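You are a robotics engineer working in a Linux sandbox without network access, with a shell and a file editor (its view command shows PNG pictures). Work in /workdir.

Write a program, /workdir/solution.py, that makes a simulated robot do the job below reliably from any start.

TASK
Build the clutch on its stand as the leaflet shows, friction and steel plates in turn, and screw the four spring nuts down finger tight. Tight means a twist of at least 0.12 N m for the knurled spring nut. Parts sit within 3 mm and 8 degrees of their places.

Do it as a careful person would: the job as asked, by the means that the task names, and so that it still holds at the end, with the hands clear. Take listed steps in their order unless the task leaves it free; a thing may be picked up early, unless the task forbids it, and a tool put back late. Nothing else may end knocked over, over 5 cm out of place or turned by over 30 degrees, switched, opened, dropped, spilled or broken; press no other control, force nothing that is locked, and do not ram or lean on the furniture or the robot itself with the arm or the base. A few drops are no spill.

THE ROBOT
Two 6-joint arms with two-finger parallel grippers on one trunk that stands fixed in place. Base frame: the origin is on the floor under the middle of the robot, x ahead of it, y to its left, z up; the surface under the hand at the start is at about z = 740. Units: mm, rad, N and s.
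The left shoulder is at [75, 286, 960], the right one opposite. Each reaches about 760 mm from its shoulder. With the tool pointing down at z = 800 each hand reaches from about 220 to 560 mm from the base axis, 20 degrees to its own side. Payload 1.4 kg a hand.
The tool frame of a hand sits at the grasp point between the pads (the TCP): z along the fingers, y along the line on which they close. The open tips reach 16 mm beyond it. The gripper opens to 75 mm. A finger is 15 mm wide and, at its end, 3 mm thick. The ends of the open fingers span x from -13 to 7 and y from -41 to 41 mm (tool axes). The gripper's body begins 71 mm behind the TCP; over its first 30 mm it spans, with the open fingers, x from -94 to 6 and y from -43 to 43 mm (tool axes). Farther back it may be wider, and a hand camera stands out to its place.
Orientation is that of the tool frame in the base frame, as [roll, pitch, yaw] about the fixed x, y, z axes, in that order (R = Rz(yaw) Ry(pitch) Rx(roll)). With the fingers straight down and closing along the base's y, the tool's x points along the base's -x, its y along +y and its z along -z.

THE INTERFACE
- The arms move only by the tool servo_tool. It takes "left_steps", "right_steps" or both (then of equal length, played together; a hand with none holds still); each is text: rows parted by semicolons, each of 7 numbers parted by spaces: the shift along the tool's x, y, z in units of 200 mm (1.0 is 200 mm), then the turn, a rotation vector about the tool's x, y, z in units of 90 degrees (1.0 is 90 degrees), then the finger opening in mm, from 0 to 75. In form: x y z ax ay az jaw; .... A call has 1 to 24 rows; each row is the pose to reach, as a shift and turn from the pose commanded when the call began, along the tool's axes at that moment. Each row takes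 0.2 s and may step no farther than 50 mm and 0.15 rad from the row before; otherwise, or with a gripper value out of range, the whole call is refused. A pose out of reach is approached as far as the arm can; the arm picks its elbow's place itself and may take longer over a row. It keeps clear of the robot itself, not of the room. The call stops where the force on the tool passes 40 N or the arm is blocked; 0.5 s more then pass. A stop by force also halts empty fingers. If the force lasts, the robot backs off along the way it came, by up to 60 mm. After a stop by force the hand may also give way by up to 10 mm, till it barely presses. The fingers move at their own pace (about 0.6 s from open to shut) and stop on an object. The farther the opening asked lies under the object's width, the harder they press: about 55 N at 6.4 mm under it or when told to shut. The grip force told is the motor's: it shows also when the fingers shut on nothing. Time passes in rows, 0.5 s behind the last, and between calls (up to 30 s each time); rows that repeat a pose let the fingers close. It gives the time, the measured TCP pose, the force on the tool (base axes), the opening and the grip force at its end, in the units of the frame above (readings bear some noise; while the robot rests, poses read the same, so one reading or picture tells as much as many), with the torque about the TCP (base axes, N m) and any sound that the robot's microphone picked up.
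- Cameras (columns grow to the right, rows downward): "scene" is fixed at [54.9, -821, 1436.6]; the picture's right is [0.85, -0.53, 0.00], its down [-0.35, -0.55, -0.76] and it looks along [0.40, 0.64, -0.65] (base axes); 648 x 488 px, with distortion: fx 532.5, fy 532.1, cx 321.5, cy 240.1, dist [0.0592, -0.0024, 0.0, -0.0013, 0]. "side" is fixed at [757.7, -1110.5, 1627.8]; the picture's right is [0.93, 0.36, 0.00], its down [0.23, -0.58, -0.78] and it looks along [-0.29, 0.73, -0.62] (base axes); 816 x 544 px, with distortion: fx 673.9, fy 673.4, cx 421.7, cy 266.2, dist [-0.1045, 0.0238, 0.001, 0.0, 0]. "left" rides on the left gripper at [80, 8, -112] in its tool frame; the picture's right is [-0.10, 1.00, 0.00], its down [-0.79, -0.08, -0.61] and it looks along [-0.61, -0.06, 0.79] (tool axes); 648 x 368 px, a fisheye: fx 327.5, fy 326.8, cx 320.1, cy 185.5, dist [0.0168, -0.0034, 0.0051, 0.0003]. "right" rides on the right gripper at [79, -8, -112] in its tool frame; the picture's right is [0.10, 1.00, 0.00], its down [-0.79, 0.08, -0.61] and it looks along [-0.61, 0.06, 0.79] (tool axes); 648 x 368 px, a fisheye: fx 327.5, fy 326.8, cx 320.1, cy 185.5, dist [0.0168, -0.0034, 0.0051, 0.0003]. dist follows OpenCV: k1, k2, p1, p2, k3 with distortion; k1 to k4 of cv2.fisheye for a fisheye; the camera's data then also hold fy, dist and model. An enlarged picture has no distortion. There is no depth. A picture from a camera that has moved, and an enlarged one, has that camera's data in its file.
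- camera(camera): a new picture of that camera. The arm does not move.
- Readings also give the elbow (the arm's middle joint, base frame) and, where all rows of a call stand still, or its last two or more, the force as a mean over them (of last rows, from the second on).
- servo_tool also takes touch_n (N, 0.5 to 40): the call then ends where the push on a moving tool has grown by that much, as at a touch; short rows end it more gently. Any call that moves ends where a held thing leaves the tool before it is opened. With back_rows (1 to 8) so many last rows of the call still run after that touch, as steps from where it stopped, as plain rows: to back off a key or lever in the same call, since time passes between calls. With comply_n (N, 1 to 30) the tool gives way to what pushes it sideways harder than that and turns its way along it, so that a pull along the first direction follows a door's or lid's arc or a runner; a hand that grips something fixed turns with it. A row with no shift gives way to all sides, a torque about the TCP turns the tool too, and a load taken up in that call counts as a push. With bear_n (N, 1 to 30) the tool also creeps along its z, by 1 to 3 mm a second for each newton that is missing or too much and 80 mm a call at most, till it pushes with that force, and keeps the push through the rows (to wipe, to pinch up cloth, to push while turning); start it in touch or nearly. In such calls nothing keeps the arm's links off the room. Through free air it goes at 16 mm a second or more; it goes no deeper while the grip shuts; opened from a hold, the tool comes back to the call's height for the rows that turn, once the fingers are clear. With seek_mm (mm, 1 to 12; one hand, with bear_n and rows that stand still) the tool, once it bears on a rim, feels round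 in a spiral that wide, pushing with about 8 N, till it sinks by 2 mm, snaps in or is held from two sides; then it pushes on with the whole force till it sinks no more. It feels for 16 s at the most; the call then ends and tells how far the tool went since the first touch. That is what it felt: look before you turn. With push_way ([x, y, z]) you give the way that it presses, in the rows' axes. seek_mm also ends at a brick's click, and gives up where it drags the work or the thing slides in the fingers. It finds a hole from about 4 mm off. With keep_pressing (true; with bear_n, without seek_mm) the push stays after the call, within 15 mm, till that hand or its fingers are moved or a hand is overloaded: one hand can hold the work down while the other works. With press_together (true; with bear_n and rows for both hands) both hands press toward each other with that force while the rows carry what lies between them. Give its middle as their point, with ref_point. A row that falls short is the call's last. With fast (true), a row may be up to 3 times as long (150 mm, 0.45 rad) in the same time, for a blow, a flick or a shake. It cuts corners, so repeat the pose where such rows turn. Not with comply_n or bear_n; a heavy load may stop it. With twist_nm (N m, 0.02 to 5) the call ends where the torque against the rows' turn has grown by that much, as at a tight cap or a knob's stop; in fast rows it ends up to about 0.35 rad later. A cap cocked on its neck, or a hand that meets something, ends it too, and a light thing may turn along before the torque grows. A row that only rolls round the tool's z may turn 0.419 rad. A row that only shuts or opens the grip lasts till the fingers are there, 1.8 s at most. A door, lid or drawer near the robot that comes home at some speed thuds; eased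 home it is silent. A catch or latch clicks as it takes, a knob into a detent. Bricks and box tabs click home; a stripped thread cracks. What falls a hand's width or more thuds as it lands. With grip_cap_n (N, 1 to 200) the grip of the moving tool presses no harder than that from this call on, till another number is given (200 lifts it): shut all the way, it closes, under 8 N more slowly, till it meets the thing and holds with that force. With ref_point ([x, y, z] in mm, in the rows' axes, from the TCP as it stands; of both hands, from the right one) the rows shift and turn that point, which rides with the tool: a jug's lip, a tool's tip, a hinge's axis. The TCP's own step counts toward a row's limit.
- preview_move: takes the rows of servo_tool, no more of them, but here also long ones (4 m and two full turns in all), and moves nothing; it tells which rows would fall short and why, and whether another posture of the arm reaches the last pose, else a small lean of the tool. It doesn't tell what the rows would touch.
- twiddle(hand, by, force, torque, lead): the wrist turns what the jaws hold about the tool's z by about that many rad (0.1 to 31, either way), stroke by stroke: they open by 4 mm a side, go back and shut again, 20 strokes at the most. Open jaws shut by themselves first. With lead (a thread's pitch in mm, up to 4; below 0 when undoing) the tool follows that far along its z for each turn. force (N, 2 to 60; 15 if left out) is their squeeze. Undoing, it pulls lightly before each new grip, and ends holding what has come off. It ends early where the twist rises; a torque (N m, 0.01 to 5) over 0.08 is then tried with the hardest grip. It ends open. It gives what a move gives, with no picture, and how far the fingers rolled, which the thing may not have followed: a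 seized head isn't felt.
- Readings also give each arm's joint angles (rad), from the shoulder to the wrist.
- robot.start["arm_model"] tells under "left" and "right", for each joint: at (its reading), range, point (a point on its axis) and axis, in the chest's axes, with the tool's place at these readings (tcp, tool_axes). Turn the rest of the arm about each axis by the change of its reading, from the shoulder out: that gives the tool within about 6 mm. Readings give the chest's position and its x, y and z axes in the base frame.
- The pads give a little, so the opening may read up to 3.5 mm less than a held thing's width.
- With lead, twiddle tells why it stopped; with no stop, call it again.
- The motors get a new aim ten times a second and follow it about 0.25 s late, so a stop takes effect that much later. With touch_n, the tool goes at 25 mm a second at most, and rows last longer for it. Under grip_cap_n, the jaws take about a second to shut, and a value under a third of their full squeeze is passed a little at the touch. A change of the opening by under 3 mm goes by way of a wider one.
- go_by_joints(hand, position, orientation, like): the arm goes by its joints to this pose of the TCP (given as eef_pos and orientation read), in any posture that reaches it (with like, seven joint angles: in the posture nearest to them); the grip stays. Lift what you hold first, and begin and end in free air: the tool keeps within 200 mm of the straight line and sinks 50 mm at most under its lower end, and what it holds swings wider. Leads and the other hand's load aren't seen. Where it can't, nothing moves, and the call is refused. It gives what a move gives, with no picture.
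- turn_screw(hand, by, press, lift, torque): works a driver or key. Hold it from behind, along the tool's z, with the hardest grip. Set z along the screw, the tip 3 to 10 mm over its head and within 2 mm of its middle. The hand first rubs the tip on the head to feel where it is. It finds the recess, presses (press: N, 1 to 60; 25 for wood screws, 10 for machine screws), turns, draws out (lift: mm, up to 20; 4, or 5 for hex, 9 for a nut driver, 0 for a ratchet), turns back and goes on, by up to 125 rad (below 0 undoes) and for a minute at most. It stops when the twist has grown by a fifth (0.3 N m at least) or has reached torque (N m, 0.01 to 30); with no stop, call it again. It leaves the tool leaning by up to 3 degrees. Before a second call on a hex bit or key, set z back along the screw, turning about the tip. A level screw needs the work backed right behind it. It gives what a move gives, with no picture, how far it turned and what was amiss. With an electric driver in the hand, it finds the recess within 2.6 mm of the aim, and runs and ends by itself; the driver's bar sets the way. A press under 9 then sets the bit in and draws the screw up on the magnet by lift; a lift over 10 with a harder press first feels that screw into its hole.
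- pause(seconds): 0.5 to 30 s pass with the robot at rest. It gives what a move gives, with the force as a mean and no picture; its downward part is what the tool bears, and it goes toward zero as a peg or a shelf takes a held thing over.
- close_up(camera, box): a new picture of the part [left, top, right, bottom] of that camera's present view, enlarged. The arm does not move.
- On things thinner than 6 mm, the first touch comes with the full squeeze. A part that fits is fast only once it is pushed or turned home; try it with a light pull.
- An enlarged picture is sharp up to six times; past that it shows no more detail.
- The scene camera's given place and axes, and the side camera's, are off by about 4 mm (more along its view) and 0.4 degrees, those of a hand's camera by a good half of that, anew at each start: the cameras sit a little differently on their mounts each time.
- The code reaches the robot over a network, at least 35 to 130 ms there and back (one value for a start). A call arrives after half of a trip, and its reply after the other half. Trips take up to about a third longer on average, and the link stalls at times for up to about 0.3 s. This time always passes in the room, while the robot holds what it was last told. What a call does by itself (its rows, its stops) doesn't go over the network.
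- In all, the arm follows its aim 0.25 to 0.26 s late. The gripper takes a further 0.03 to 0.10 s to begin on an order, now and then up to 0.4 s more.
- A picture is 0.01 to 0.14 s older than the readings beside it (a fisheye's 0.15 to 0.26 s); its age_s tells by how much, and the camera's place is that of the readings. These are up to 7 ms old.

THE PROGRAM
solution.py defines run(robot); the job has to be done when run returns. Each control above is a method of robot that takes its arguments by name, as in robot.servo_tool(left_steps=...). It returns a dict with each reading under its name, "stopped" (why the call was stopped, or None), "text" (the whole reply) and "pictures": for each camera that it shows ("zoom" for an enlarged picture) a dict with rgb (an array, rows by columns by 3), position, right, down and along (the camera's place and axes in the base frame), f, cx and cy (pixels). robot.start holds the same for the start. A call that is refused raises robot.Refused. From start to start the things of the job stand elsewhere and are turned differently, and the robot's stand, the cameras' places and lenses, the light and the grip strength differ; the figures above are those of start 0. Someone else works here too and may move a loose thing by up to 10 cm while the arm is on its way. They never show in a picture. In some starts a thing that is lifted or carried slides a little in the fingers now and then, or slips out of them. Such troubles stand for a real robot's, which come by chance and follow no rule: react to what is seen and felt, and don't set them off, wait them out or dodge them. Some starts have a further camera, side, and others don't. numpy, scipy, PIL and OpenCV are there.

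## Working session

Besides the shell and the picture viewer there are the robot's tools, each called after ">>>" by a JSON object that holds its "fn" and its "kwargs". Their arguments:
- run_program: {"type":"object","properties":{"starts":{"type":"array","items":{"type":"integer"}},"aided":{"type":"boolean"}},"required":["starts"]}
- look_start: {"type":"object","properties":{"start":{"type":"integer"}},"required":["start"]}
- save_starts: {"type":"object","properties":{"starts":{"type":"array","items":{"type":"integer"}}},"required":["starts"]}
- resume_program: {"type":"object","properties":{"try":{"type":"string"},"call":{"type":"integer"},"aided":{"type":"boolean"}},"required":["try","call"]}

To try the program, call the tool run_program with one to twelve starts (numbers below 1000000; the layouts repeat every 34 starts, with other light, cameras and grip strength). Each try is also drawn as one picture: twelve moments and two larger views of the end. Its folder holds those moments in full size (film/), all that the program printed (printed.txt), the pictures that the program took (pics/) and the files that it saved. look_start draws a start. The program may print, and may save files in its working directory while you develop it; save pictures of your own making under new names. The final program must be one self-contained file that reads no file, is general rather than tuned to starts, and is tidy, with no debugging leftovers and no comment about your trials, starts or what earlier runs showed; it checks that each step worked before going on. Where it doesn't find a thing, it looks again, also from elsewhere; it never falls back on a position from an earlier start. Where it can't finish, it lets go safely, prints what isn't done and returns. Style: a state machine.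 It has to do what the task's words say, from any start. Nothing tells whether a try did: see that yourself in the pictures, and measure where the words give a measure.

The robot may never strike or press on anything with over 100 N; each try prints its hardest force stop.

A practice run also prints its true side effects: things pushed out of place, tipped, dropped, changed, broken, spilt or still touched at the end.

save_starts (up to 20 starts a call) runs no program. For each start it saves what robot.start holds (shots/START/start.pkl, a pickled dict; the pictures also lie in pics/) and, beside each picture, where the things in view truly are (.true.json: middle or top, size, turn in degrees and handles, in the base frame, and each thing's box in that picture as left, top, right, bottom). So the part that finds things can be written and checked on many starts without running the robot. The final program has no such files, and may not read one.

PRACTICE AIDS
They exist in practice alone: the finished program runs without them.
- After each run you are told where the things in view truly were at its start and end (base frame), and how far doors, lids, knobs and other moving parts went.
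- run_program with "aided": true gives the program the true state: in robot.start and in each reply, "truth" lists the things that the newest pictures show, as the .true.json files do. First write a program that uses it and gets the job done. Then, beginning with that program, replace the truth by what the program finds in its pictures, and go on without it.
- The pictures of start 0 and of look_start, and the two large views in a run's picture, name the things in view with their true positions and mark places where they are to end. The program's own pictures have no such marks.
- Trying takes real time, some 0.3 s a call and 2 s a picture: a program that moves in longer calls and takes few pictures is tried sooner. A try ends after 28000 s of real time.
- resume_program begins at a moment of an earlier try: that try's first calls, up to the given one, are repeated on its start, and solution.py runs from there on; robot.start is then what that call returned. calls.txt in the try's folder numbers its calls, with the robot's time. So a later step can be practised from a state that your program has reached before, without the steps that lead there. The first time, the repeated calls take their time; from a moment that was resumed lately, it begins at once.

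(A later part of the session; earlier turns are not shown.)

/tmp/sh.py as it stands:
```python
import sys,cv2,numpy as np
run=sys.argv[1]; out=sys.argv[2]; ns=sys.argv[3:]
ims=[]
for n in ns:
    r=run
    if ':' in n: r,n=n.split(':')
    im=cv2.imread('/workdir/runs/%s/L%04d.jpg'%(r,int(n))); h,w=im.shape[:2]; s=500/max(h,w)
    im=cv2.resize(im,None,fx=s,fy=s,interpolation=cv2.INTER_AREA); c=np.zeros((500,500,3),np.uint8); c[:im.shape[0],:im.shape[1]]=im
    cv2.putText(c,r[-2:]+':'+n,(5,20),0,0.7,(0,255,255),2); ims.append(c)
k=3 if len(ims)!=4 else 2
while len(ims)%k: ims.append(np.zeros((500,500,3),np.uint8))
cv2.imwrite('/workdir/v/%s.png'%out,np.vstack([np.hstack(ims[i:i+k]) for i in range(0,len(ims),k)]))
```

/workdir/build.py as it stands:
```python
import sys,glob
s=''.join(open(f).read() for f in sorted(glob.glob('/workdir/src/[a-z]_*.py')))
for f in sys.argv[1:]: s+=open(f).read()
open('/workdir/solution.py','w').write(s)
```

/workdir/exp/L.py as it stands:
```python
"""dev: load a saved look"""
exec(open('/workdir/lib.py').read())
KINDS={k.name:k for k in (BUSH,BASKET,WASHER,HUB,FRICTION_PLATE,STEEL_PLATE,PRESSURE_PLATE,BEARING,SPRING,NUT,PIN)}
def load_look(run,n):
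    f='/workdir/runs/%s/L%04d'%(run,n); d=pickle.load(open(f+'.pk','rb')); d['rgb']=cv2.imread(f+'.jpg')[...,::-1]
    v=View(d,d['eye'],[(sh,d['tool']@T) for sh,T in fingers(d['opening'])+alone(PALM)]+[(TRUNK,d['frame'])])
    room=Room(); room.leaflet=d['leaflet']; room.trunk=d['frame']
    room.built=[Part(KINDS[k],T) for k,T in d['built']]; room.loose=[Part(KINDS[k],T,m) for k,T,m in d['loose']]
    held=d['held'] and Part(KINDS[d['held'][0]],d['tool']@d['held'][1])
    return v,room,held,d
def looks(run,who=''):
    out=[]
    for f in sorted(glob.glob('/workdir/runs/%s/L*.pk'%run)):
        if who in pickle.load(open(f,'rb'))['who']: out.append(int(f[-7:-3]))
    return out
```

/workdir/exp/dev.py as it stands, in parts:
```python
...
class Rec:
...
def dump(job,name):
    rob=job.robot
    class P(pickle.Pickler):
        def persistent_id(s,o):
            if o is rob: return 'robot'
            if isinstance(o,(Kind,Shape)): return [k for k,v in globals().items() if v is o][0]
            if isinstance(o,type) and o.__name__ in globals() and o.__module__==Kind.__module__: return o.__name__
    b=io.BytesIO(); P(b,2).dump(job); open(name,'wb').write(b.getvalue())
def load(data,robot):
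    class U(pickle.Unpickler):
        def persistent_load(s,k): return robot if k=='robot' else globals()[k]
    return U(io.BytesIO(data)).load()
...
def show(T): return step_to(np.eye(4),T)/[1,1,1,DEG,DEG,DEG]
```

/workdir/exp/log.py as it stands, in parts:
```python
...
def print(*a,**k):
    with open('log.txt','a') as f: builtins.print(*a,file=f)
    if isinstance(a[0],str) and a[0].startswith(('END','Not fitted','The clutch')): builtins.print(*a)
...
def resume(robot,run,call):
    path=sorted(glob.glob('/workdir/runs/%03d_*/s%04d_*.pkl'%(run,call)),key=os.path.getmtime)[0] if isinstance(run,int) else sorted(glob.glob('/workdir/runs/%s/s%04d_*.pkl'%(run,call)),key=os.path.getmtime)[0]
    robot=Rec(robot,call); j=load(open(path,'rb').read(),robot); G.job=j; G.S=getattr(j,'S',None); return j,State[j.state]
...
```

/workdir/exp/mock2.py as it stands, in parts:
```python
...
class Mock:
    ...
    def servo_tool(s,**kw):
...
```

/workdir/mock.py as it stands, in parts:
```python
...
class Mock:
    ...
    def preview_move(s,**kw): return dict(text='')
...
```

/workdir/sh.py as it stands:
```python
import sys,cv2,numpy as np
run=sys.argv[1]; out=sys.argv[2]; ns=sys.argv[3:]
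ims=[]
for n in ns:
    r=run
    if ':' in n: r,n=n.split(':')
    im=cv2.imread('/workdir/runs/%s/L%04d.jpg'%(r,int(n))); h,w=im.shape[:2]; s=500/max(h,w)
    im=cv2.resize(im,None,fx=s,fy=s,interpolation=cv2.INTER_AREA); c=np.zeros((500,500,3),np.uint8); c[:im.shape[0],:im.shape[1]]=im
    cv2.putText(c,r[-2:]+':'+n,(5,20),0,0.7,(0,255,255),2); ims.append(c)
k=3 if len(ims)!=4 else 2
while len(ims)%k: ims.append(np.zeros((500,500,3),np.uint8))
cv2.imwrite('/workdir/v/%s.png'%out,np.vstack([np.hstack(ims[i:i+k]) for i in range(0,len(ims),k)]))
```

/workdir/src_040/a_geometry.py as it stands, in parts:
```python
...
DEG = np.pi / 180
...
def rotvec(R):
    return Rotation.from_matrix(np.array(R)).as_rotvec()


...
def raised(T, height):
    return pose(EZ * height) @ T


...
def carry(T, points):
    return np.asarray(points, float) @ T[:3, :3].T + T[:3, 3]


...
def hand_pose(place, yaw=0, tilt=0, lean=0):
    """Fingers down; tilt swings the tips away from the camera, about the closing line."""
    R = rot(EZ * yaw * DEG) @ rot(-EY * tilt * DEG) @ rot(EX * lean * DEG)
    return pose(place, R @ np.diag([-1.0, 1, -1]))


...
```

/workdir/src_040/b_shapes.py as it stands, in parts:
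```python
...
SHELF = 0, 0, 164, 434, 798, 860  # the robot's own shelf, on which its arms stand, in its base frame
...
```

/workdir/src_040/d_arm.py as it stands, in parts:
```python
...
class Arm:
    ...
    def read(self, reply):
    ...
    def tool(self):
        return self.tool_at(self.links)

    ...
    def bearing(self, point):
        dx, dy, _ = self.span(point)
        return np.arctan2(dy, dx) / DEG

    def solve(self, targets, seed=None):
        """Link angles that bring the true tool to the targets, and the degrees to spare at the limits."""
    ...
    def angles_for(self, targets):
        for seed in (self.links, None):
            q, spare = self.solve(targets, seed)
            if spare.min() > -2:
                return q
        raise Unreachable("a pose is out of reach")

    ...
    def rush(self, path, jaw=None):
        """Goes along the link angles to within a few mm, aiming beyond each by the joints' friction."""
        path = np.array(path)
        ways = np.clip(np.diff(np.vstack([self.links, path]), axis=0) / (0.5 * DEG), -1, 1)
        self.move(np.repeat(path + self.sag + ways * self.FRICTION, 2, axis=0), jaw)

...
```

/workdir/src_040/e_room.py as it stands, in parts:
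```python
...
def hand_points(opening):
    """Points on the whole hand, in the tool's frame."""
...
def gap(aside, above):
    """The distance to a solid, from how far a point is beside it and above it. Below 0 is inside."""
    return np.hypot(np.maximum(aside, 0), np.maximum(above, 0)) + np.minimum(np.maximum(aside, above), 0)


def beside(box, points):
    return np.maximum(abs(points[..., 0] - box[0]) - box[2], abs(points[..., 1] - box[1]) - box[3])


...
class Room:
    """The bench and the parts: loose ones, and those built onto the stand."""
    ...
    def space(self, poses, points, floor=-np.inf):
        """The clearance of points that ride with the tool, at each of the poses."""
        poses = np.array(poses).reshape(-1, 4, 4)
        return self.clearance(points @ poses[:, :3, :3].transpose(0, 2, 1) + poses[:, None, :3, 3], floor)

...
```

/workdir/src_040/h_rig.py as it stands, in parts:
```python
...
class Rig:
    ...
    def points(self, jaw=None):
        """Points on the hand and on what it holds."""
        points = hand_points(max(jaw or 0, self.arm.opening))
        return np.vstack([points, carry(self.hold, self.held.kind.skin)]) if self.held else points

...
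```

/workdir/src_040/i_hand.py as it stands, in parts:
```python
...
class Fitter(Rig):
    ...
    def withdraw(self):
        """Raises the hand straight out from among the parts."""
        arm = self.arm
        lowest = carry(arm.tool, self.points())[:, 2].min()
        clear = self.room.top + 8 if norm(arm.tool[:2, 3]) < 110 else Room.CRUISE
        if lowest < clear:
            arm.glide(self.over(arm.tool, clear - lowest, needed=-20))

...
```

View /workdir/v/a.png

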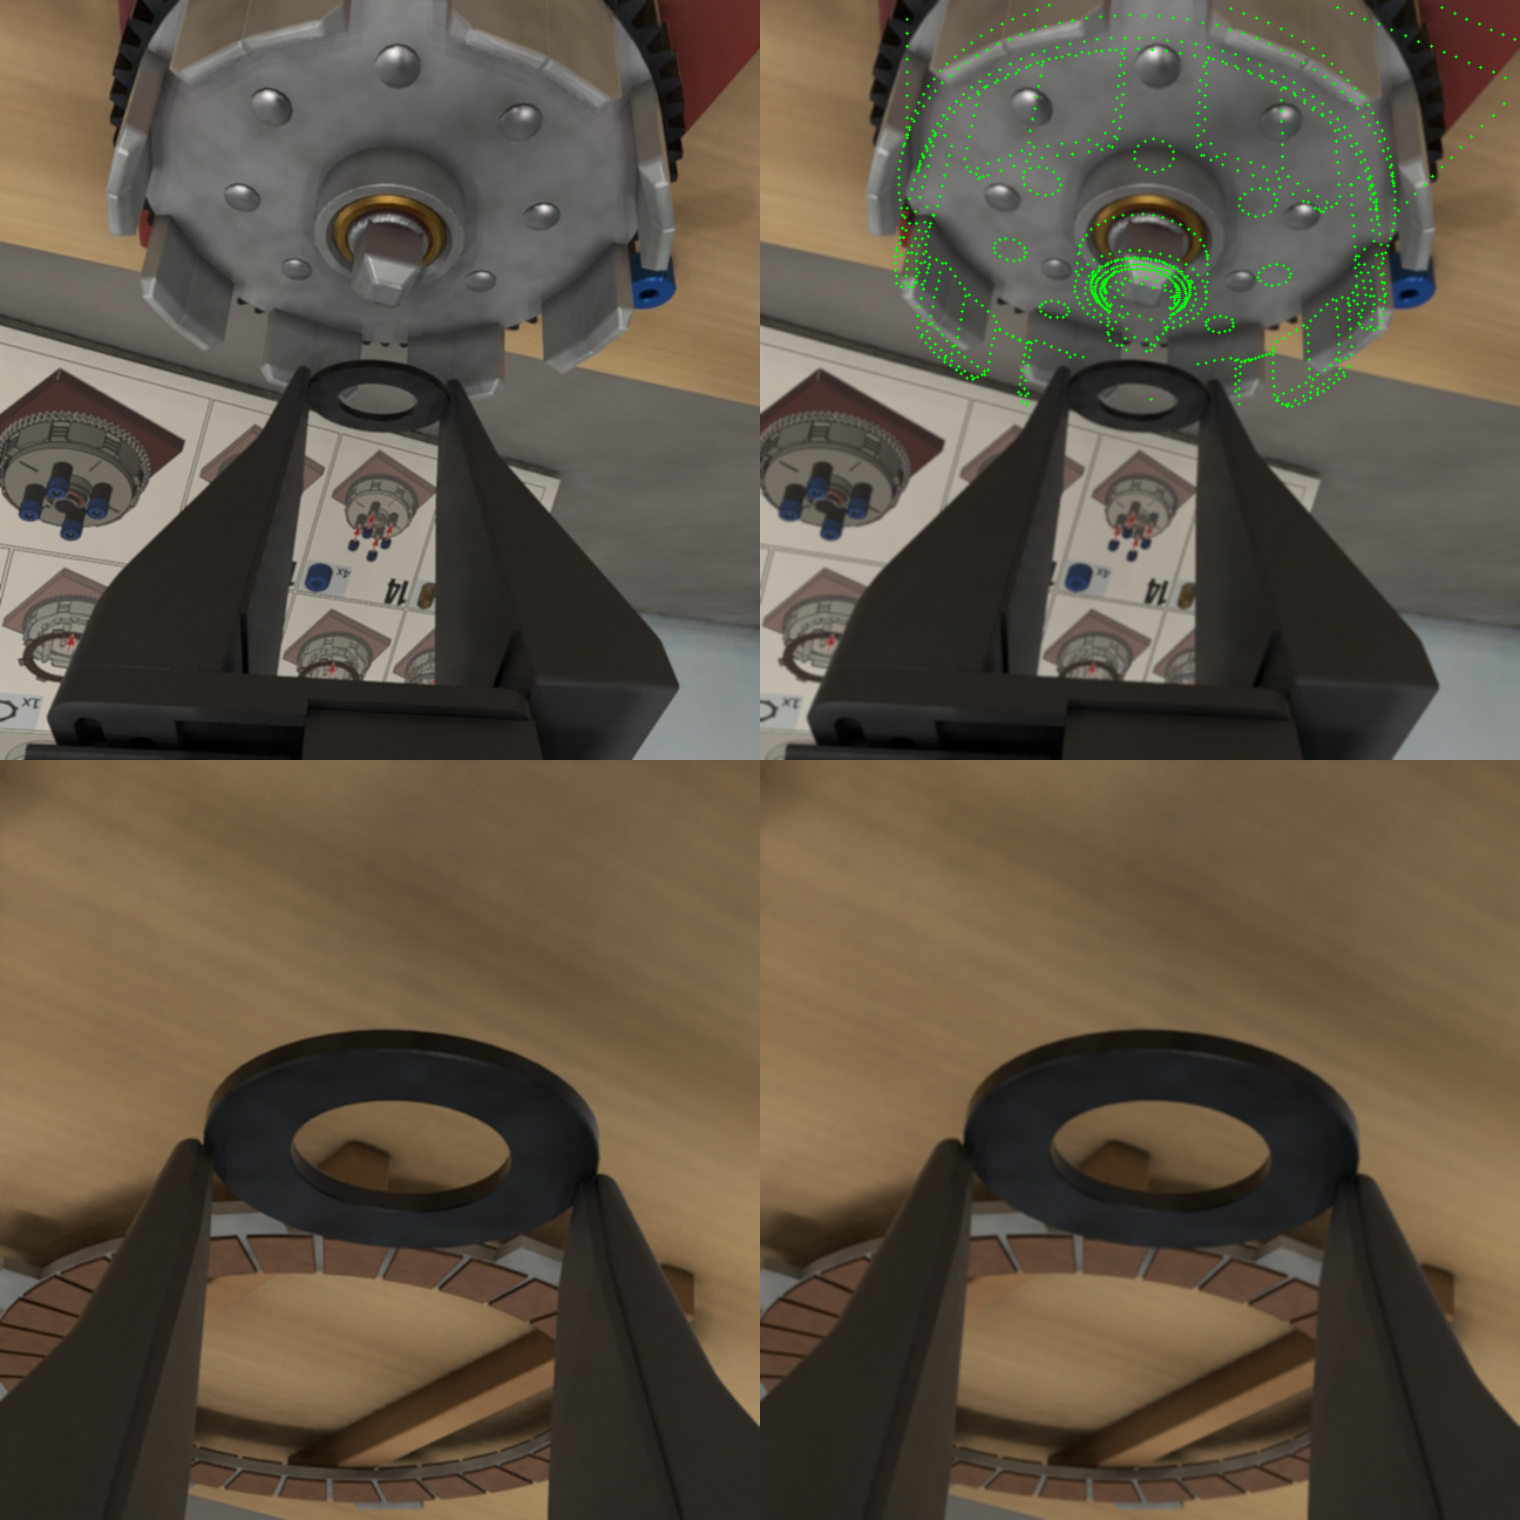

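```bash
cd /workdir; cat > /tmp/t6.py <<'P'
exec(open('/workdir/exp/L.py').read())
for n in looks('040_start44'):
    if 112<n<200:
        d=pickle.load(open('runs/040_start44/L%04d.pk'%n,'rb'))
        print(n,d['who'],d['tool'][:3,3].round(),[(t['name'][-6:],t['centre']) for t in d['truth'] if t['name'] in('bronze bush','friction plate','clutch basket','thrust washer')][:5])
P
python3 /tmp/t6.py | cut -c1-260; grep -n "^1[4-6][0-9]\b" runs/040_start44/calls.txt | cut -c1-150 | head -30; ls runs/040_start44/film | head -20
```

```text
114 look<advance [-171.  197.   96.] [('e bush', [600.0, -160.0, 785.0]), ('basket', [457.0, 55.0, 764.0]), ('washer', [413.0, -48.0, 758.0]), (' plate', [613.0, 55.0, 758.0]), (' plate', [613.0, 200.0, 758.0])]
117 home_on_part<take [-147.  210.   86.] [('e bush', [600.0, -160.0, 785.0]), ('basket', [457.0, 55.0, 764.0]), ('washer', [413.0, -48.0, 758.0]), (' plate', [613.0, 55.0, 758.0]), (' plate', [613.0, 200.0, 758.0])]
120 home_on_part<take [-147.  210.   24.] [('e bush', [600.0, -160.0, 785.0]), ('basket', [457.0, 55.0, 764.0]), ('washer', [413.0, -48.0, 758.0]), (' plate', [613.0, 55.0, 758.0]), (' plate', [613.0, 200.0, 758.0])]
126 see_hold<take [-157.  203.   39.] [('e bush', [600.0, -160.0, 785.0]), ('basket', [447.0, 46.0, 792.0]), ('washer', [413.0, -48.0, 758.0]), (' plate', [613.0, 55.0, 758.0]), (' plate', [613.0, 200.0, 758.0])]
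129 see_hold<fit [-39. 109.  90.] [('e bush', [600.0, -160.0, 785.0]), ('basket', [565.0, -50.0, 841.0]), ('washer', [413.0, -48.0, 758.0]), (' plate', [613.0, 55.0, 758.0]), (' plate', [613.0, 200.0, 758.0])]
130 see_site<fit [-39. 109.  90.] [('e bush', [600.0, -160.0, 785.0]), ('basket', [565.0, -50.0, 841.0]), ('washer', [413.0, -48.0, 758.0]), (' plate', [613.0, 55.0, 758.0]), (' plate', [613.0, 200.0, 758.0])]
136 line_up<enter [-4. -0. 61.] [('e bush', [600.0, -160.0, 785.0]), ('basket', [602.0, -159.0, 811.0]), ('washer', [413.0, -48.0, 758.0]), (' plate', [613.0, 55.0, 758.0]), (' plate', [613.0, 200.0, 758.0])]
142 enter<fit [-5. -1. 38.] [('e bush', [600.0, -160.0, 785.0]), ('basket', [601.0, -159.0, 791.0]), ('washer', [413.0, -48.0, 758.0]), (' plate', [613.0, 55.0, 758.0]), (' plate', [613.0, 200.0, 758.0])]
146 see_site<check [-20.   3.  94.] [('e bush', [600.0, -160.0, 785.0]), ('basket', [601.0, -159.0, 790.0]), ('washer', [413.0, -48.0, 758.0]), (' plate', [613.0, 55.0, 758.0]), (' plate', [613.0, 200.0, 758.0])]
148 look<advance [-199.  117.   62.] [('e bush', [600.0, -160.0, 785.0]), ('basket', [601.0, -159.0, 790.0]), ('washer', [413.0, -48.0, 758.0]), (' plate', [613.0, 55.0, 758.0]), (' plate', [613.0, 200.0, 758.0])]
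151 home_on_part<take [-191.  111.   46.] [('e bush', [600.0, -160.0, 785.0]), ('basket', [601.0, -159.0, 790.0]), ('washer', [413.0, -48.0, 758.0]), (' plate', [613.0, 55.0, 758.0]), (' plate', [613.0, 200.0, 758.0])]
154 home_on_part<take [-188.  111.   15.] [('e bush', [600.0, -160.0, 785.0]), ('basket', [601.0, -159.0, 790.0]), ('washer', [413.0, -48.0, 758.0]), (' plate', [613.0, 55.0, 758.0]), (' plate', [613.0, 200.0, 758.0])]
157 home_on_part<take [-191.  110.   14.] [('e bush', [600.0, -160.0, 785.0]), ('basket', [601.0, -159.0, 790.0]), ('washer', [413.0, -48.0, 758.0]), (' plate', [613.0, 55.0, 758.0]), (' plate', [613.0, 200.0, 758.0])]
163 see_hold<take [-191.  111.   50.] [('e bush', [580.0, -165.0, 785.0]), ('basket', [581.0, -164.0, 790.0]), ('washer', [411.0, -46.0, 804.0]), (' plate', [583.0, 51.0, 758.0]), (' plate', [576.0, 195.0, 758.0])]
166 see_hold<fit [-6. -0. 68.] [('e bush', [580.0, -165.0, 785.0]), ('basket', [581.0, -164.0, 790.0]), ('washer', [598.0, -159.0, 823.0]), (' plate', [583.0, 51.0, 758.0]), (' plate', [576.0, 195.0, 758.0])]
167 see_site<fit [-6. -0. 68.] [('e bush', [580.0, -165.0, 785.0]), ('basket', [581.0, -164.0, 790.0]), ('washer', [598.0, -159.0, 823.0]), (' plate', [583.0, 51.0, 758.0]), (' plate', [576.0, 195.0, 758.0])]
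179 look<advance [-136.  146.   52.] [('e bush', [580.0, -165.0, 785.0]), ('basket', [581.0, -164.0, 790.0]), ('washer', [480.0, -13.0, 751.0]), (' plate', [583.0, 51.0, 758.0]), (' plate', [576.0, 195.0, 758.0])]
182 home_on_part<take [-121.  152.   44.] [('e bush', [580.0, -165.0, 785.0]), ('basket', [581.0, -164.0, 790.0]), ('washer', [480.0, -13.0, 751.0]), (' plate', [583.0, 51.0, 758.0]), (' plate', [576.0, 195.0, 758.0])]
185 home_on_part<take [-122.  153.    5.] [('e bush', [580.0, -165.0, 785.0]), ('basket', [581.0, -164.0, 790.0]), ('washer', [480.0, -13.0, 751.0]), (' plate', [583.0, 51.0, 758.0]), (' plate', [576.0, 195.0, 758.0])]
193 see_hold<take [-121.  153.   41.] [('e bush', [580.0, -165.0, 785.0]), ('basket', [581.0, -164.0, 790.0]), ('washer', [478.0, -14.0, 790.0]), (' plate', [583.0, 51.0, 758.0]), (' plate', [576.0, 195.0, 758.0])]
196 see_hold<fit [-2. -1. 71.] [('e bush', [580.0, -165.0, 785.0]), ('basket', [581.0, -164.0, 790.0]), ('washer', [599.0, -160.0, 819.0]), (' plate', [583.0, 51.0, 758.0]), (' plate', [576.0, 195.0, 758.0])]
197 see_site<fit [-2. -1. 71.] [('e bush', [580.0, -165.0, 785.0]), ('basket', [581.0, -164.0, 790.0]), ('washer', [599.0, -160.0, 819.0]), (' plate', [583.0, 51.0, 758.0]), (' plate', [576.0, 195.0, 758.0])]
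140:140 225.4 s servo_tool
141:141 226.3 s servo_tool
142:142 226.4 s close_up
143:143 227.5 s servo_tool
144:144 230.0 s servo_tool
145:145 231.2 s servo_tool
146:146 231.3 s close_up
147:147 234.5 s servo_tool
148:148 234.6 s close_up
149:149 238.0 s servo_tool
150:150 240.2 s servo_tool
151:151 240.2 s close_up
152:152 242.8 s servo_tool
153:153 245.0 s servo_tool
154:154 245.1 s close_up
155:155 247.3 s servo_tool
156:156 249.4 s servo_tool
157:157 249.5 s close_up
158:158 251.7 s servo_tool
159:159 253.3 s servo_tool
160:160 254.4 s servo_tool
161:161 255.8 s servo_tool
162:162 258.7 s servo_tool
163:163 258.8 s close_up
164:164 261.8 s servo_tool
165:165 263.9 s servo_tool
166:166 264.0 s close_up
167:167 264.1 s close_up
168:168 265.2 s servo_tool
169:169 268.5 s servo_tool
00_0s.png
01_27s.png
02_54s.png
03_108s.png
04_136s.png
05_172s.png
06_218s.png
07_271s.png
08_339s.png
09_471s.png
10_581s.png
11_693s.png
```

```bash
cd /workdir; cat > exp/mv.py <<'P'
"""dev: true moves of things between pictures, other than of what the hand is at"""
import glob,pickle,sys,numpy as np,re
for run in sorted(sum([glob.glob('/workdir/runs/%s*'%a) for a in sys.argv[1:]],[])):
    known=[]; out=[]; S=None; prev=None
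    for f in sorted(glob.glob(run+'/L*.pk')):
        d=pickle.load(open(f,'rb')); n=int(f[-7:-3]); T=d['truth'] or []
        if S is None:
            w=[t for t in T if t['name']=='thrust washer']
            if w: S=np.array([w[0]['centre'][0]+187,w[0]['centre'][1]-112,766.])
            else: continue
        cur=[(t['name'],np.array(t['centre'])-S) for t in T]; tool=d['tool'][:3,3]
        if prev is not None and len(cur)==len(prev[0]):
            mv=[]
            for (k,p),(k0,q) in zip(cur,prev[0]):
                if k==k0 and np.linalg.norm(p-q)>2.5 and not (d['held'] and d['held'][0].split()[-1] in k and np.linalg.norm(p-tool)<70) and not (prev[2] and prev[2][0].split()[-1] in k and np.linalg.norm(q-prev[1])<70): mv.append((k.split()[-1] if 'plate' not in k else k.split()[0],q.round(),(p-q).round()))
            if mv: out.append('%d %s %s'%(n,d['who'].split('<')[0],' '.join('%s%s+%s'%m for m in mv[:2])+(' (%d)'%len(mv) if len(mv)>2 else '')))
        prev=cur,tool,d['held']
    print(run[14:],'; '.join(out[:7]).replace('. ',' ').replace('.]',']').replace('  ',' '))
P
python3 exp/mv.py 039 040 | cut -c1-700
```

```text
039_start34 610 see_site spring[18 20 52]+[ 1 -3 0]
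039_start35 587 home_on_part bearing[ 45 -96 -12]+[-64 -7  0]; 712 see_site bearing[ 1 -1 51]+[-2 2 0]; 1892 see_site spring[-20 -17 52]+[ 2 -2 0] spring[ 17 -20 52]+[2 2 0]
039_start36 
039_start38 152 see_hold friction[ 13 215 -8]+[-3 0 0] friction[ 13 360 -8]+[-3 0 0] (3)
039_start41 328 glance steel[ 13 -360  -8]+[-8 0 0]; 404 glance friction[-118 239 -15]+[-4 -1 0]; 812 see_site spring[17 19 52]+[ 2 -2 0] spring[-20 19 52]+[3 1 0]
039_start42 505 look spring[-127 -41  -6]+[-27 61  0]; 508 home_on_part spring[-154  20  -6]+[-8 17 0]
039_start43 683 see_site spring[-20 19 52]+[2 2 0]
039_start49 493 see_site pressure[-1 1 43]+[ 2 -2 0]; 743 see_site spring[18 19 52]+[ 2 -2 0] spring[ 19 -18 52]+[-2 -2 0]
039_start51 70 look hub[-143 -215  10]+[ 0 -23  0]; 73 home_on_part bush[-164 -177  -7]+[ 6 -2 2]; 77 look bush[-158 -179  -5]+[-3 0 -2]
039_start54 
039_start63 
039_start67 
040_start34 86 look basket[-143 215  -2]+[ 46 -50  0]; 313 glance steel[ 13 -360  -8]+[-3 0 0]; 360 glance friction[ 13 360 -8]+[-3 1 0]; 716 see_site spring[ 19 -18 52]+[-2 -2 0] spring[-19 -19 52]+[-2 2 0] (3)
040_start35 538 glance spring[-222 -179  -6]+[-11  0 -10]; 756 see_site spring[ 20 -19 52]+[-3 -1 0] spring[-18 -19 52]+[-2 2 0]
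040_start36 331 glance steel[ 13 -360  -8]+[-7 2 0]
040_start39 
040_start42 47 look bush[114 283 -14]+[ -7 -53  0]
040_start44 163 see_hold bush[ 0 0 19]+[-20 -5  0] basket[ 1 1 24]+[-20 -5  0] (14); 254 look washer[-90 178 -15]+[11 -7 0]
040_start49 647 see_site spring[18 19 52]+[ 2 -2 0] spring[ 19 -18 52]+[-2 -2 0]
040_start55 738 see_site spring[19 20 52]+[ 0 -3 0]; 888 see_hold spring[-19 -18 52]+[ 0 0 41]; 899 look spring[-19 -18 93]+[ -61 -152 -102]
040_start63 108 home_on_part basket[-143 215  -2]+[30 4 0]; 165 see_hold bush[ 0 0 19]+[-7 6 0] basket[ 0 0 24]+[-7 6 0] (11); 328 glance steel[  6 -354  -8]+[-4 0 0]
040_start67 
```

```bash
cd /workdir; ./lg 040_start63 148 166 170; ./lg 039_start38 138 153 170; python3 sh.py 040_start44 a 148 151 157 163 179 040_start63:165; ls runs/040_start44/pics | head -3; head -c 600 runs/040_start44/printed.txt
```

```text
[149] t237 w369 #1 CHECK
 L151 see_site<check m=0.35 n=1567 [-0.7 -0.3 2. -0.1 -0.1 -0.1]
 L151 placed m=0.37 n=1188 [-0. -0.1 0. -0. 0. -0.3] TRUE [0. 0. 9.5] y-105 t0
[151] t238 w373 #2 LOOK left thrust_washer[-187. 113. -8.] t0 y3 m0.74 r27 yaw -45 tilt 45 w32 TRUE [-187. 112. -8.9] y-90 t0
 L153 look<advance m=0.50 n=167 [-1.7 -1. -3. -0.4 -0.2 -0.4]
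 L153 found thrust_washer[-188. 113. -8.] t0 y3 m0.65
[153] t241 w377 #2 PICK left thrust_washer[-188. 113. -8.] t0 y3 m0.65 r27 yaw -45 tilt 45 w32 TRUE [-187. 112. -8.9] y-90 t0
 L156 part m=0.50 n=249 [1.8 0. 3.7]
 L158 part m=0.53 n=247 [-0.1 0.5 0.6]
 sink left 0.8 [-0.4 0.3 0. ]
 L165 hold [-0.3 -0.4 -0.3 0.4 0.2 -0. ] tilt 0.5 open 30.9 sq 48 TRUE [-187. 112. 35.] y-90 t0
[165] t260 w401 #2 FIT
 L139 see_site<check m=0.34 n=1633 [-1. 0.4 1.7 0.2 0.1 0.1]
 L139 placed m=0.36 n=1238 [-0. -0. -0.1 -0. -0. 0.2] TRUE [0. -1. 9.5] y-135 t0
[139] t214 w491 #2 LOOK right thrust_washer[-188. 113. -8.] t0 y-0 m0.73 r28 yaw 45 tilt 15 w32 TRUE [-187. 112. -8.9] y-90 t0
 L141 look<advance m=0.52 n=128 [1.5 2.5 -1.4 -0. -0.7 -0.2]
 L141 found spring_nut[-239. 82. -17.] t91 y1 m0.59; spring[-257. 136. -15.] t1 y-3 m0.67; thrust_washer[-188. 113. -8.] t0 y-5 m0.71
[141] t217 w496 #2 PICK right thrust_washer[-188. 113. -8.] t0 y-5 m0.71 r28 yaw 45 tilt 15 w32 TRUE [-187. 112. -8.9] y-90 t0
 L144 part m=0.46 n=253 [-1.7 0.1 3.2]
 L146 part m=0.38 n=251 [-0.3 0. 0.1]
 sink left 0.3 [0.4 -0.3 0.2]
 L152 hold [0. -0.1 0.1 -0.9 0.1 -0. ] tilt 1.0 open 30.8 sq 54 TRUE [-189. 111. 34.] y-90 t1
[152] t233 w522 #2 FIT
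000_left.json
000_left.png
000_right.json
Not fitted: thrust washer, hub, friction plate, steel plate, friction plate, steel plate, friction plate, pressure plate, release bearing, spring, spring, spring, spring, spring nut, spring nut, spring nut, spring nut, lifter pin.
END built 2 calls 408 t 693 wall 965 cpu 81
```

View /workdir/v/a.png

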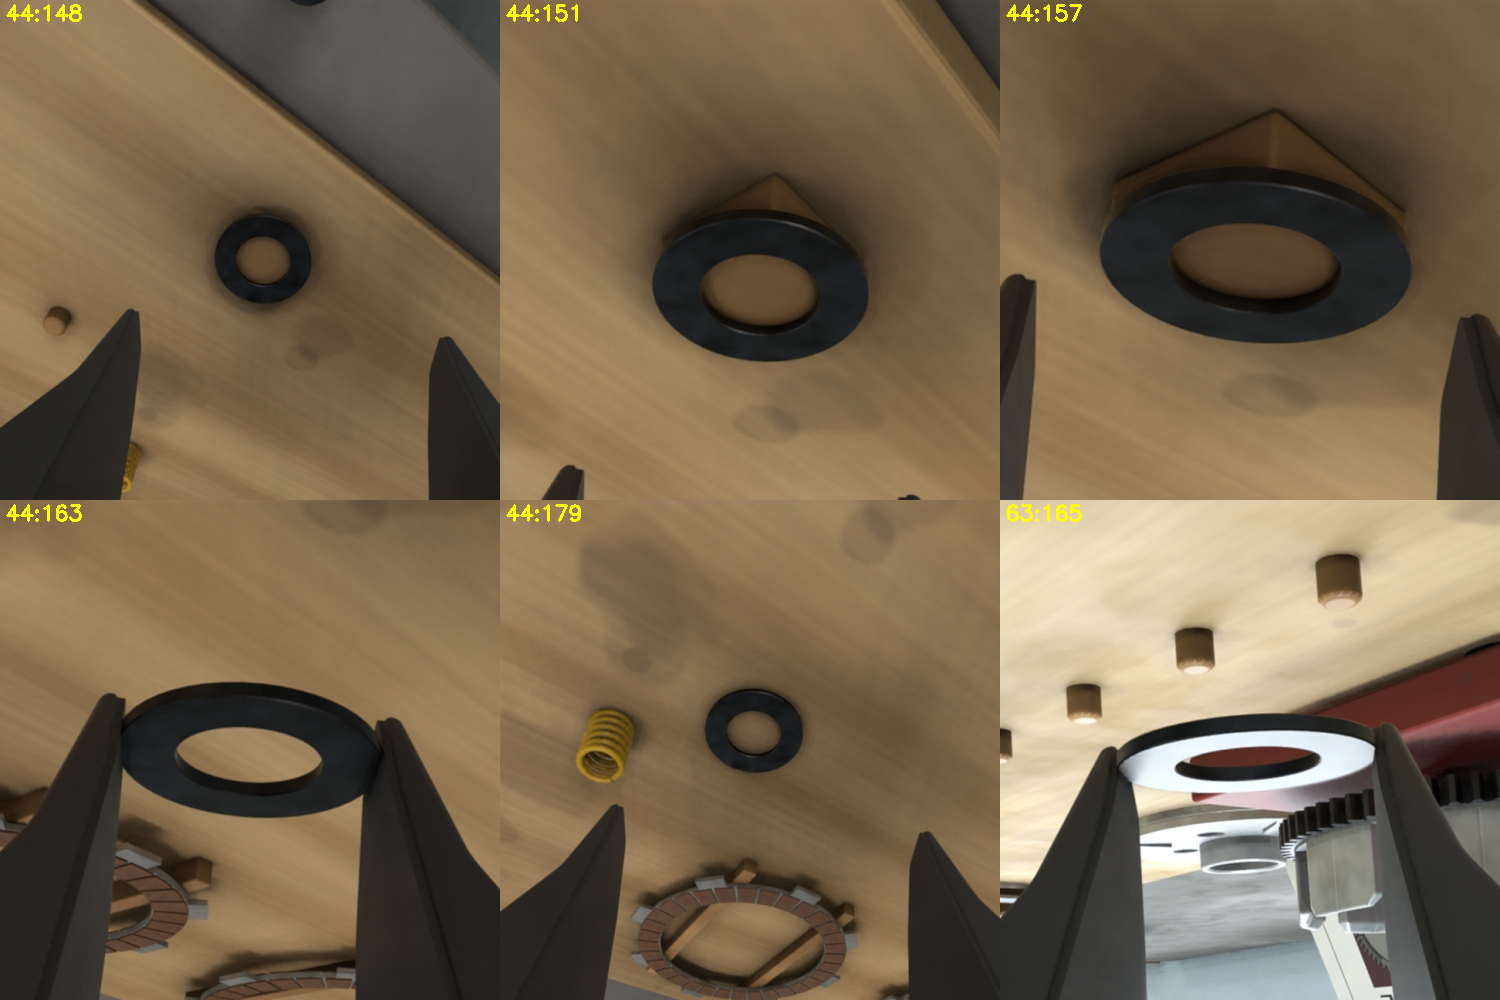

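```bash
cd /workdir; ./lg 040_start67 45 66 220 | grep -v known; ./lg 040_start63 570 583 220; sed -n '/^class Chain/,$p' src/a_geometry.py; python3 sh.py 040_start67 a $(ls runs/040_start67/L*.jpg | tail -4 | sed 's/.*L0*//; s/.jpg//')
```

```text
[45] t55 w111 #0 LOOK right bush[-256. 310. -17.] t0 y-5 m0.74 r26 yaw -0 tilt -12 w24 TRUE [-255. 310. -26.1] y-71 t0
 L49 look<advance m=0.47 n=87 [-0.4 2.3 0.1 -0. 0. 0.3]
 L49 found bush[-258. 320. -17.] t0 y-0 m0.59
[49] t80 w128 #0 PICK right bush[-258. 320. -17.] t0 y-0 m0.59 r25 yaw 0 tilt -12 w24 TRUE [-255. 310. -26.1] y-71 t0
 L53 seen None None
 L55 seen None None
 sink left 8.4 [0.4 -2.5 6.5]
Pick: the fingers do not get down beside the bush
[59] t101 w148 #0 RECOVER
[60] t104 w153 #0 LOOK right bush[-258. 320. -17.] t0 y-0 m0.59 r22 yaw -8 tilt -12 w24 TRUE [-254. 312. -26.1] y-70 t0
Look: no clear way for the arm
[60] t104 w154 #0 RECOVER
[61] t108 w160 #0 LOOK right bush[-258. 320. -17.] t0 y-0 m0.59 r22 yaw 0 tilt -12 w24 TRUE [-254. 312. -26.1] y-70 t0
Look: no clear way for the arm
[61] t108 w161 #0 RECOVER
[62] t112 w168 #0 LOOK right bush[-258. 320. -17.] t0 y-0 m0.59 r22 yaw 0 tilt -12 w24 TRUE [-254. 312. -26.1] y-70 t0
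Look: no clear way for the arm
[62] t112 w170 #0 RECOVER
[63] t116 w176 #0 LOOK right bush[-258. 320. -17.] t0 y-0 m0.59 r22 yaw 0 tilt -12 w24 TRUE [-254. 312. -26.1] y-70 t0
Look: no clear way for the arm
[63] t116 w177 #0 RECOVER
Recover: out of reach
[64] t119 w179 #0 RECOVER
Recover: out of reach
[65] t120 w180 #0 RECOVER
Recover: out of reach
[66] t121 w180 #0 RECOVER
Recover: out of reach
 L570 see_site<check m=0.37 n=1831 [-7.3 6.9 1.8 -0.5 -0.3 0. ]
 mate basket [-0. -1. -15.5] [-7. 6. 9.5] y-105 t0 hub [-0.3 -0.3 -0.5] [-7. 6. 19.8] y-90 t0 releas [-0.3 -0.3 -0.5] [-8. 7. 47.] y97 t0
 L570 placed m=0.47 n=116 [0.4 -0.1 -1.5 0.2 1.4 -0. ] TRUE [11. -13. 42.] y-123 t0
[570] t938 w1411 #13 LOOK right spring[-249. -199. -17.] t0 y0 m0.78 r27 yaw 45 tilt 30 w15 TRUE [-248. -197. -26.] y-169 t0
 L572 look<advance m=0.48 n=223 [-7.7 9.8 -5.6 0.1 -0.3 0. ]
 L572 found spring[-242. -204. -15.] t0 y127 m0.60; lifter_pin[-247. -169. -16.] t180 y-134 m0.48
[572] t945 w1423 #13 PICK right spring[-242. -204. -15.] t0 y127 m0.60 r25 yaw -30 tilt 30 w15 TRUE [-248. -197. -26.] y-169 t0
 L575 seen spring[-241. -208. -12.] t1 y37 m0.63 [1.5 -3.9 3.2]
 L578 seen spring[-242. -204. -15.] t0 y37 m0.59 [0.5 0.1 0.4]
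Pick: out of reach
[580] t966 w1448 #13 RECOVER
Recover: out of reach
[581] t967 w1451 #13 RECOVER
Recover: out of reach
[582] t968 w1455 #13 RECOVER
Recover: out of reach
[583] t968 w1458 #13 RECOVER
Recover: out of reach
class Chain:
    """Kinematics of one arm, for many joint vectors at once."""

    JOINTS = [0, 1, 3, 4, 5, 6]

    def __init__(self, model, chest):
        self.zero = np.array(model["at"])[self.JOINTS]
        self.low, self.high = np.array(model["range"])[self.JOINTS].T
        self.points = np.array(model["point"])[self.JOINTS] + chest
        self.axes = unit(np.array(model["axis"])[self.JOINTS])
        self.home = pose(np.array(model["tcp"]) + chest, rot(rotvec(np.array(model["tool_axes"]).T)))
        self.twists = np.zeros((6, 4, 4))
        for twist, axis, point in zip(self.twists, self.axes, self.points):
            twist[:3, :3] = np.cross(np.eye(3), axis)
            twist[:3, 3] = np.cross(point, axis)

    def frames(self, q):
        """Tool poses, and a point and the direction of each joint's axis."""
        turn = (np.atleast_2d(q) - self.zero)[..., None, None]
        links = np.eye(4) + np.sin(turn) * self.twists + (1 - np.cos(turn)) * (self.twists @ self.twists)
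        for j in range(1, 6):
            links[:, j] = links[:, j - 1] @ links[:, j]
        points = np.einsum("njab,jb->nja", links[..., :3, :3], self.points) + links[..., :3, 3]
        axes = np.einsum("njab,jb->nja", links[..., :3, :3], self.axes)
        return links[:, 5] @ self.home, points, axes

    def tool(self, q):
        T = self.frames(q)[0]
        return T if np.ndim(q) > 1 else T[0]

    def guess(self, targets):
        wrist = targets[:, :3, 3] - 190 * targets[:, :3, 2] - self.points[0]
        q = np.tile([0, 0.6, 1.2, 1.3, np.pi / 2, 0], (len(targets), 1))
        q[:, 0] = np.arctan2(wrist[:, 1], wrist[:, 0])
        heading = np.arctan2(-targets[:, 0, 1], targets[:, 1, 1])
        q[:, 5] = np.clip(wrap(q[:, 0] - heading, 2 * np.pi), self.low[5], self.high[5])
        return q

    def solve(self, targets, seed=None):
        """Joint vectors for the tool poses, and which of them reach their pose."""
        q = self.guess(targets) if seed is None else np.array(np.broadcast_to(seed, (len(targets), 6)))
        todo = np.arange(len(q))
        for _ in range(40):
            T, points, axes = self.frames(q[todo])
            turn = rotvec(targets[todo, :3, :3] @ T[:, :3, :3].transpose(0, 2, 1))
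            error = np.c_[targets[todo, :3, 3] - T[:, :3, 3], 200 * turn]
            J = np.concatenate([np.cross(axes, T[:, None, :3, 3] - points), 200 * axes], 2)
            step = np.linalg.solve(J @ J.transpose(0, 2, 1) + 9 * np.eye(6), J @ error[..., None])[..., 0]
            step /= np.maximum(1, np.abs(step).max(1, keepdims=True) / 0.35)
            q[todo] = np.clip(q[todo] + step, self.low, self.high)
            todo = todo[np.abs(error).max(1) > 0.02]
            if not len(todo):
                break
        reached = np.ones(len(q), bool)
        reached[todo] = False
        return q, reached
```

View /workdir/v/a.png

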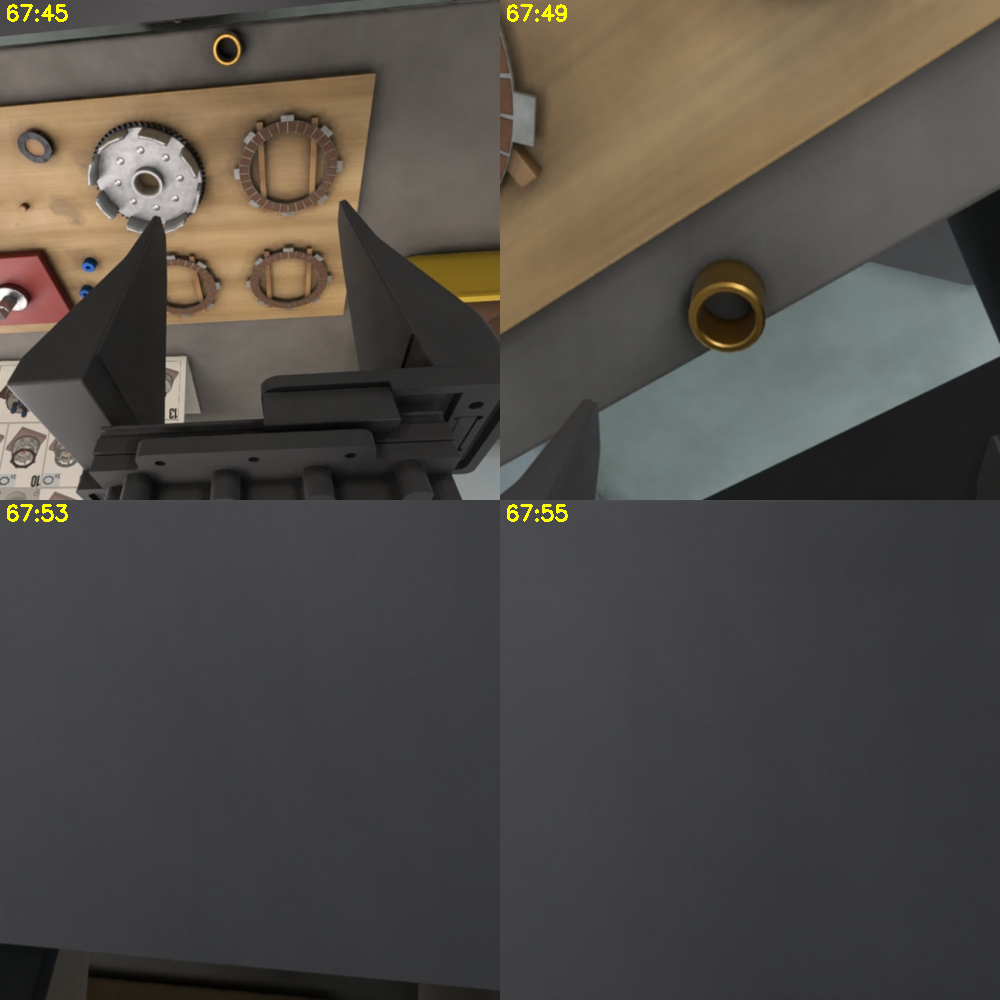

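```bash
cd /workdir; cat > exp/x.py <<'P'

def run(robot):
    import builtins
    j,s=resume(robot,'040_start67',63); a=j.arm; P=builtins.print
    def st(): P('  tool',show(a.chain.tool(a.q))[:3],'aim',show(a.chain.tool(a.aim))[:3],'q',a.q/DEG,'space',j.room.space(a.tool,j.points()))
    st()
    for k in range(2):
        try: j.withdraw()
        except Trouble as e: P('trouble',e)
        P([l[:400] for l in j.robot.last['text'].split('\n') if not l.startswith(('left_','right_','chest'))]); st()
    r=robot.servo_tool(right_steps='0 0 0 0 0 0 40; 0 0 0 0 0 0 40'); a.read(r); P([l[:400] for l in r['text'].split('\n') if not l.startswith(('left_','right_','chest'))]); st()
    r=robot.preview_move(right_steps='0 0 -0.05 0 0 0 40; 0.05 0 0 0 0 0 40; -0.05 0 0 0 0 0 40; -0.3 0 0 0 0 0 40; 0.2 0 0 0 0 0 40'); P(r['text'])
    r=robot.servo_tool(right_steps='-0.1 0 0 0 0 0 40; -0.2 0 0 0 0 0 40'); a.read(r); P([l[:400] for l in r['text'].split('\n') if not l.startswith(('left_','right_','chest'))]); st()
P
python3 build.py exp/dev.py exp/log.py exp/x.py
```

```text
(no output)
```

>>> {"fn": "resume_program", "kwargs": {"try": "040_start67", "call": 63}}

```text
start 67: the program ran to its end; ended at 120 s after 5 calls; force stops 0; side effects: none; picture: runs/041_start67/film.png
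truly, at the start (base frame, mm): bronze bush middle [195.0, 150.0, 749.0], turned -71.0 degrees; clutch basket middle [307.0, 55.0, 764.0], turned -90.0 degrees; thrust washer middle [263.0, -48.0, 758.0], turned -90.0 degrees; clutch hub middle [256.0, -366.0, 776.0], turned 89.0 degrees; friction plate middle [463.0, 55.0, 758.0], turned -90.0 degrees; steel plate middle [463.0, -520.0, 758.0], turned -90.0 degrees; friction plate middle [463.0, 200.0, 758.0], turned -90.0 degrees; steel plate middle [307.0, -520.0, 758.0], turned -90.0 degrees; friction plate middle [307.0, 200.0, 758.0], turned -90.0 degrees; pressure plate middle [463.0, -375.0, 759.0], turned -90.0 degrees; release bearing middle [297.0, -239.0, 754.0], turned -141.0 degrees; clutch spring middle [213.0, -86.0, 750.0], turned -102.0 degrees; clutch spring middle [277.0, -294.0, 760.0], turned -80.0 degrees; clutch spring middle [358.0, -174.0, 760.0], turned 24.0 degrees; clutch spring middle [236.0, -213.0, 760.0], turned -63.0 degrees; lifter pin middle [345.0, -398.0, 760.0], turned -66.0 degrees
truly, at the end (base frame, mm): bronze bush middle [196.0, 154.0, 749.0], turned -69.0 degrees; clutch basket middle [307.0, 55.0, 764.0], turned -90.0 degrees; thrust washer middle [263.0, -48.0, 758.0], turned -90.0 degrees; clutch hub middle [256.0, -366.0, 776.0], turned 89.0 degrees; friction plate middle [463.0, 55.0, 758.0], turned -90.0 degrees; steel plate middle [463.0, -520.0, 758.0], turned -90.0 degrees; friction plate middle [463.0, 200.0, 758.0], turned -90.0 degrees; steel plate middle [307.0, -520.0, 758.0], turned -90.0 degrees; friction plate middle [307.0, 200.0, 758.0], turned -90.0 degrees; pressure plate middle [463.0, -375.0, 759.0], turned -90.0 degrees; release bearing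 middle [297.0, -239.0, 754.0], turned -141.0 degrees; clutch spring middle [213.0, -86.0, 750.0], turned -102.0 degrees; clutch spring middle [277.0, -294.0, 760.0], turned -80.0 degrees; clutch spring middle [358.0, -174.0, 760.0], turned 24.0 degrees; clutch spring middle [236.0, -213.0, 760.0], turned -63.0 degrees; lifter pin middle [345.0, -398.0, 760.0], turned -66.0 degrees
  tool [178.5 148.1 809.3] aim [181.2 152.8 823.4] q [67.2 70.  37.3 83.3 81.6 65.3] space [8.5]
trouble out of reach
['t: 117.6', "right hand out of reach, approached as far as the arm can: row 3 (row 3: the arm would meet the robot's body; short by 4.0 mm and 0.017 rad)", "right joints allow a turn about the tool's z of: [0.0, 0.0]"]
  tool [175.8 141.  811.7] aim [175.8 141.  811.7] q [67.5 69.1 38.7 84.3 82.5 65.8] space [6.8]
trouble out of reach
['t: 118.4', "right hand out of reach, approached as far as the arm can: row 1 (row 1: the arm would meet the robot's body; short by 7.0 mm and 0.035 rad)", "right joints allow a turn about the tool's z of: [0.0, 0.0]"]
  tool [175.7 141.  811.5] aim [175.7 141.  811.5] q [67.5 69.2 38.6 84.4 82.5 65.8] space [6.7]
['t: 119.3', "right joints allow a turn about the tool's z of: [0.0, 0.0]"]
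  tool [175.6 140.8 811.5] aim [175.7 141.  811.5] q [67.5 69.3 38.4 84.5 82.4 65.7] space [6.4]
right hand would fall short: row 2, 4, 5 (row 2: the arm would meet the robot's body; short by 11.0 mm and 0.0 rad; no clear posture reaches the last pose from here)
['t: 120.3', 'right hand out of reach, approached as far as the arm can: row 2 (row 2: joint 4 at its end (1 is at the shoulder); short by 18.0 mm and 0.0 rad)', "right joints allow a turn about the tool's z of: [0.873, 0.0]"]
  tool [191.8 141.3 812. ] aim [175.7 141.  811.5] q [65.9 72.7 31.4 88.  82.9 64.3] space [21.]
```

```bash
cd /workdir; cat > exp/x.py <<'P'

def run(robot):
    import re
    rng=np.random.default_rng(0); D=[]
    for side in ('right','left'):
        a=Arm(robot,side); a.frame=np.eye(4); sg=1 if side=='right' else -1
        other=Arm(robot,'left' if side=='right' else 'right'); other.frame=np.eye(4)
        other.rush([other.angles_for([hand_pose((250,420*sg,1010),30*sg)])[0]])
        a.rush([a.angles_for([hand_pose((330,-200*sg,930),10*sg)])[0]])
        n=0
        while n<(520 if side=='right' else 130):
            y=sg*rng.uniform(-480,200); z=rng.choice([750,756,775,800,830]); tilt=rng.choice([-25,-12,0,15,30,45]); jaw=rng.choice([28,40,75])
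            far=np.array([400,y,z]); yaw=a.bearing(np.array([230,y,z]))+rng.uniform(-110,110)
            xs=np.arange(400,140,-5.); P=np.array([hand_pose((x,y,z),yaw,tilt) for x in xs]); q,sp=a.solve(P)
            ok=sp>1
            r=Room(); r.trunk=np.eye(4); own=np.array([carry(T,hand_points(jaw)) for T in P])
            g=np.minimum(gap(beside(SHELF,own),own[...,2]-SHELF[5])-3,np.hypot(own[...,0]-75,abs(own[...,1])-286)-62).min(1)
            k1=np.argmax(g<-8); k0=np.argmax(g<45)
            if k1==0 or not ok[k0:k1].all(): continue
            steps=inv(a.chain.tool(a.aim))@np.array([raised(P[k0],60),P[k0],P[k1]])
            rows=np.c_[steps[:,:3,3]/200,rotvec(steps[:,:3,:3])/(np.pi/2),[jaw]*3]
            try: t=robot.preview_move(**{side+'_steps':'; '.join(' '.join('%.6f'%x for x in r) for r in rows)})['text']
            except robot.Refused as e: t='refused '+str(e)
            D.append((side,P[k0],P[k1],jaw,yaw,tilt,t)); n+=1
    pickle.dump(D,open('prev.pkl','wb'))
P
python3 build.py exp/dev.py exp/x.py
```

```text
(no output)
```

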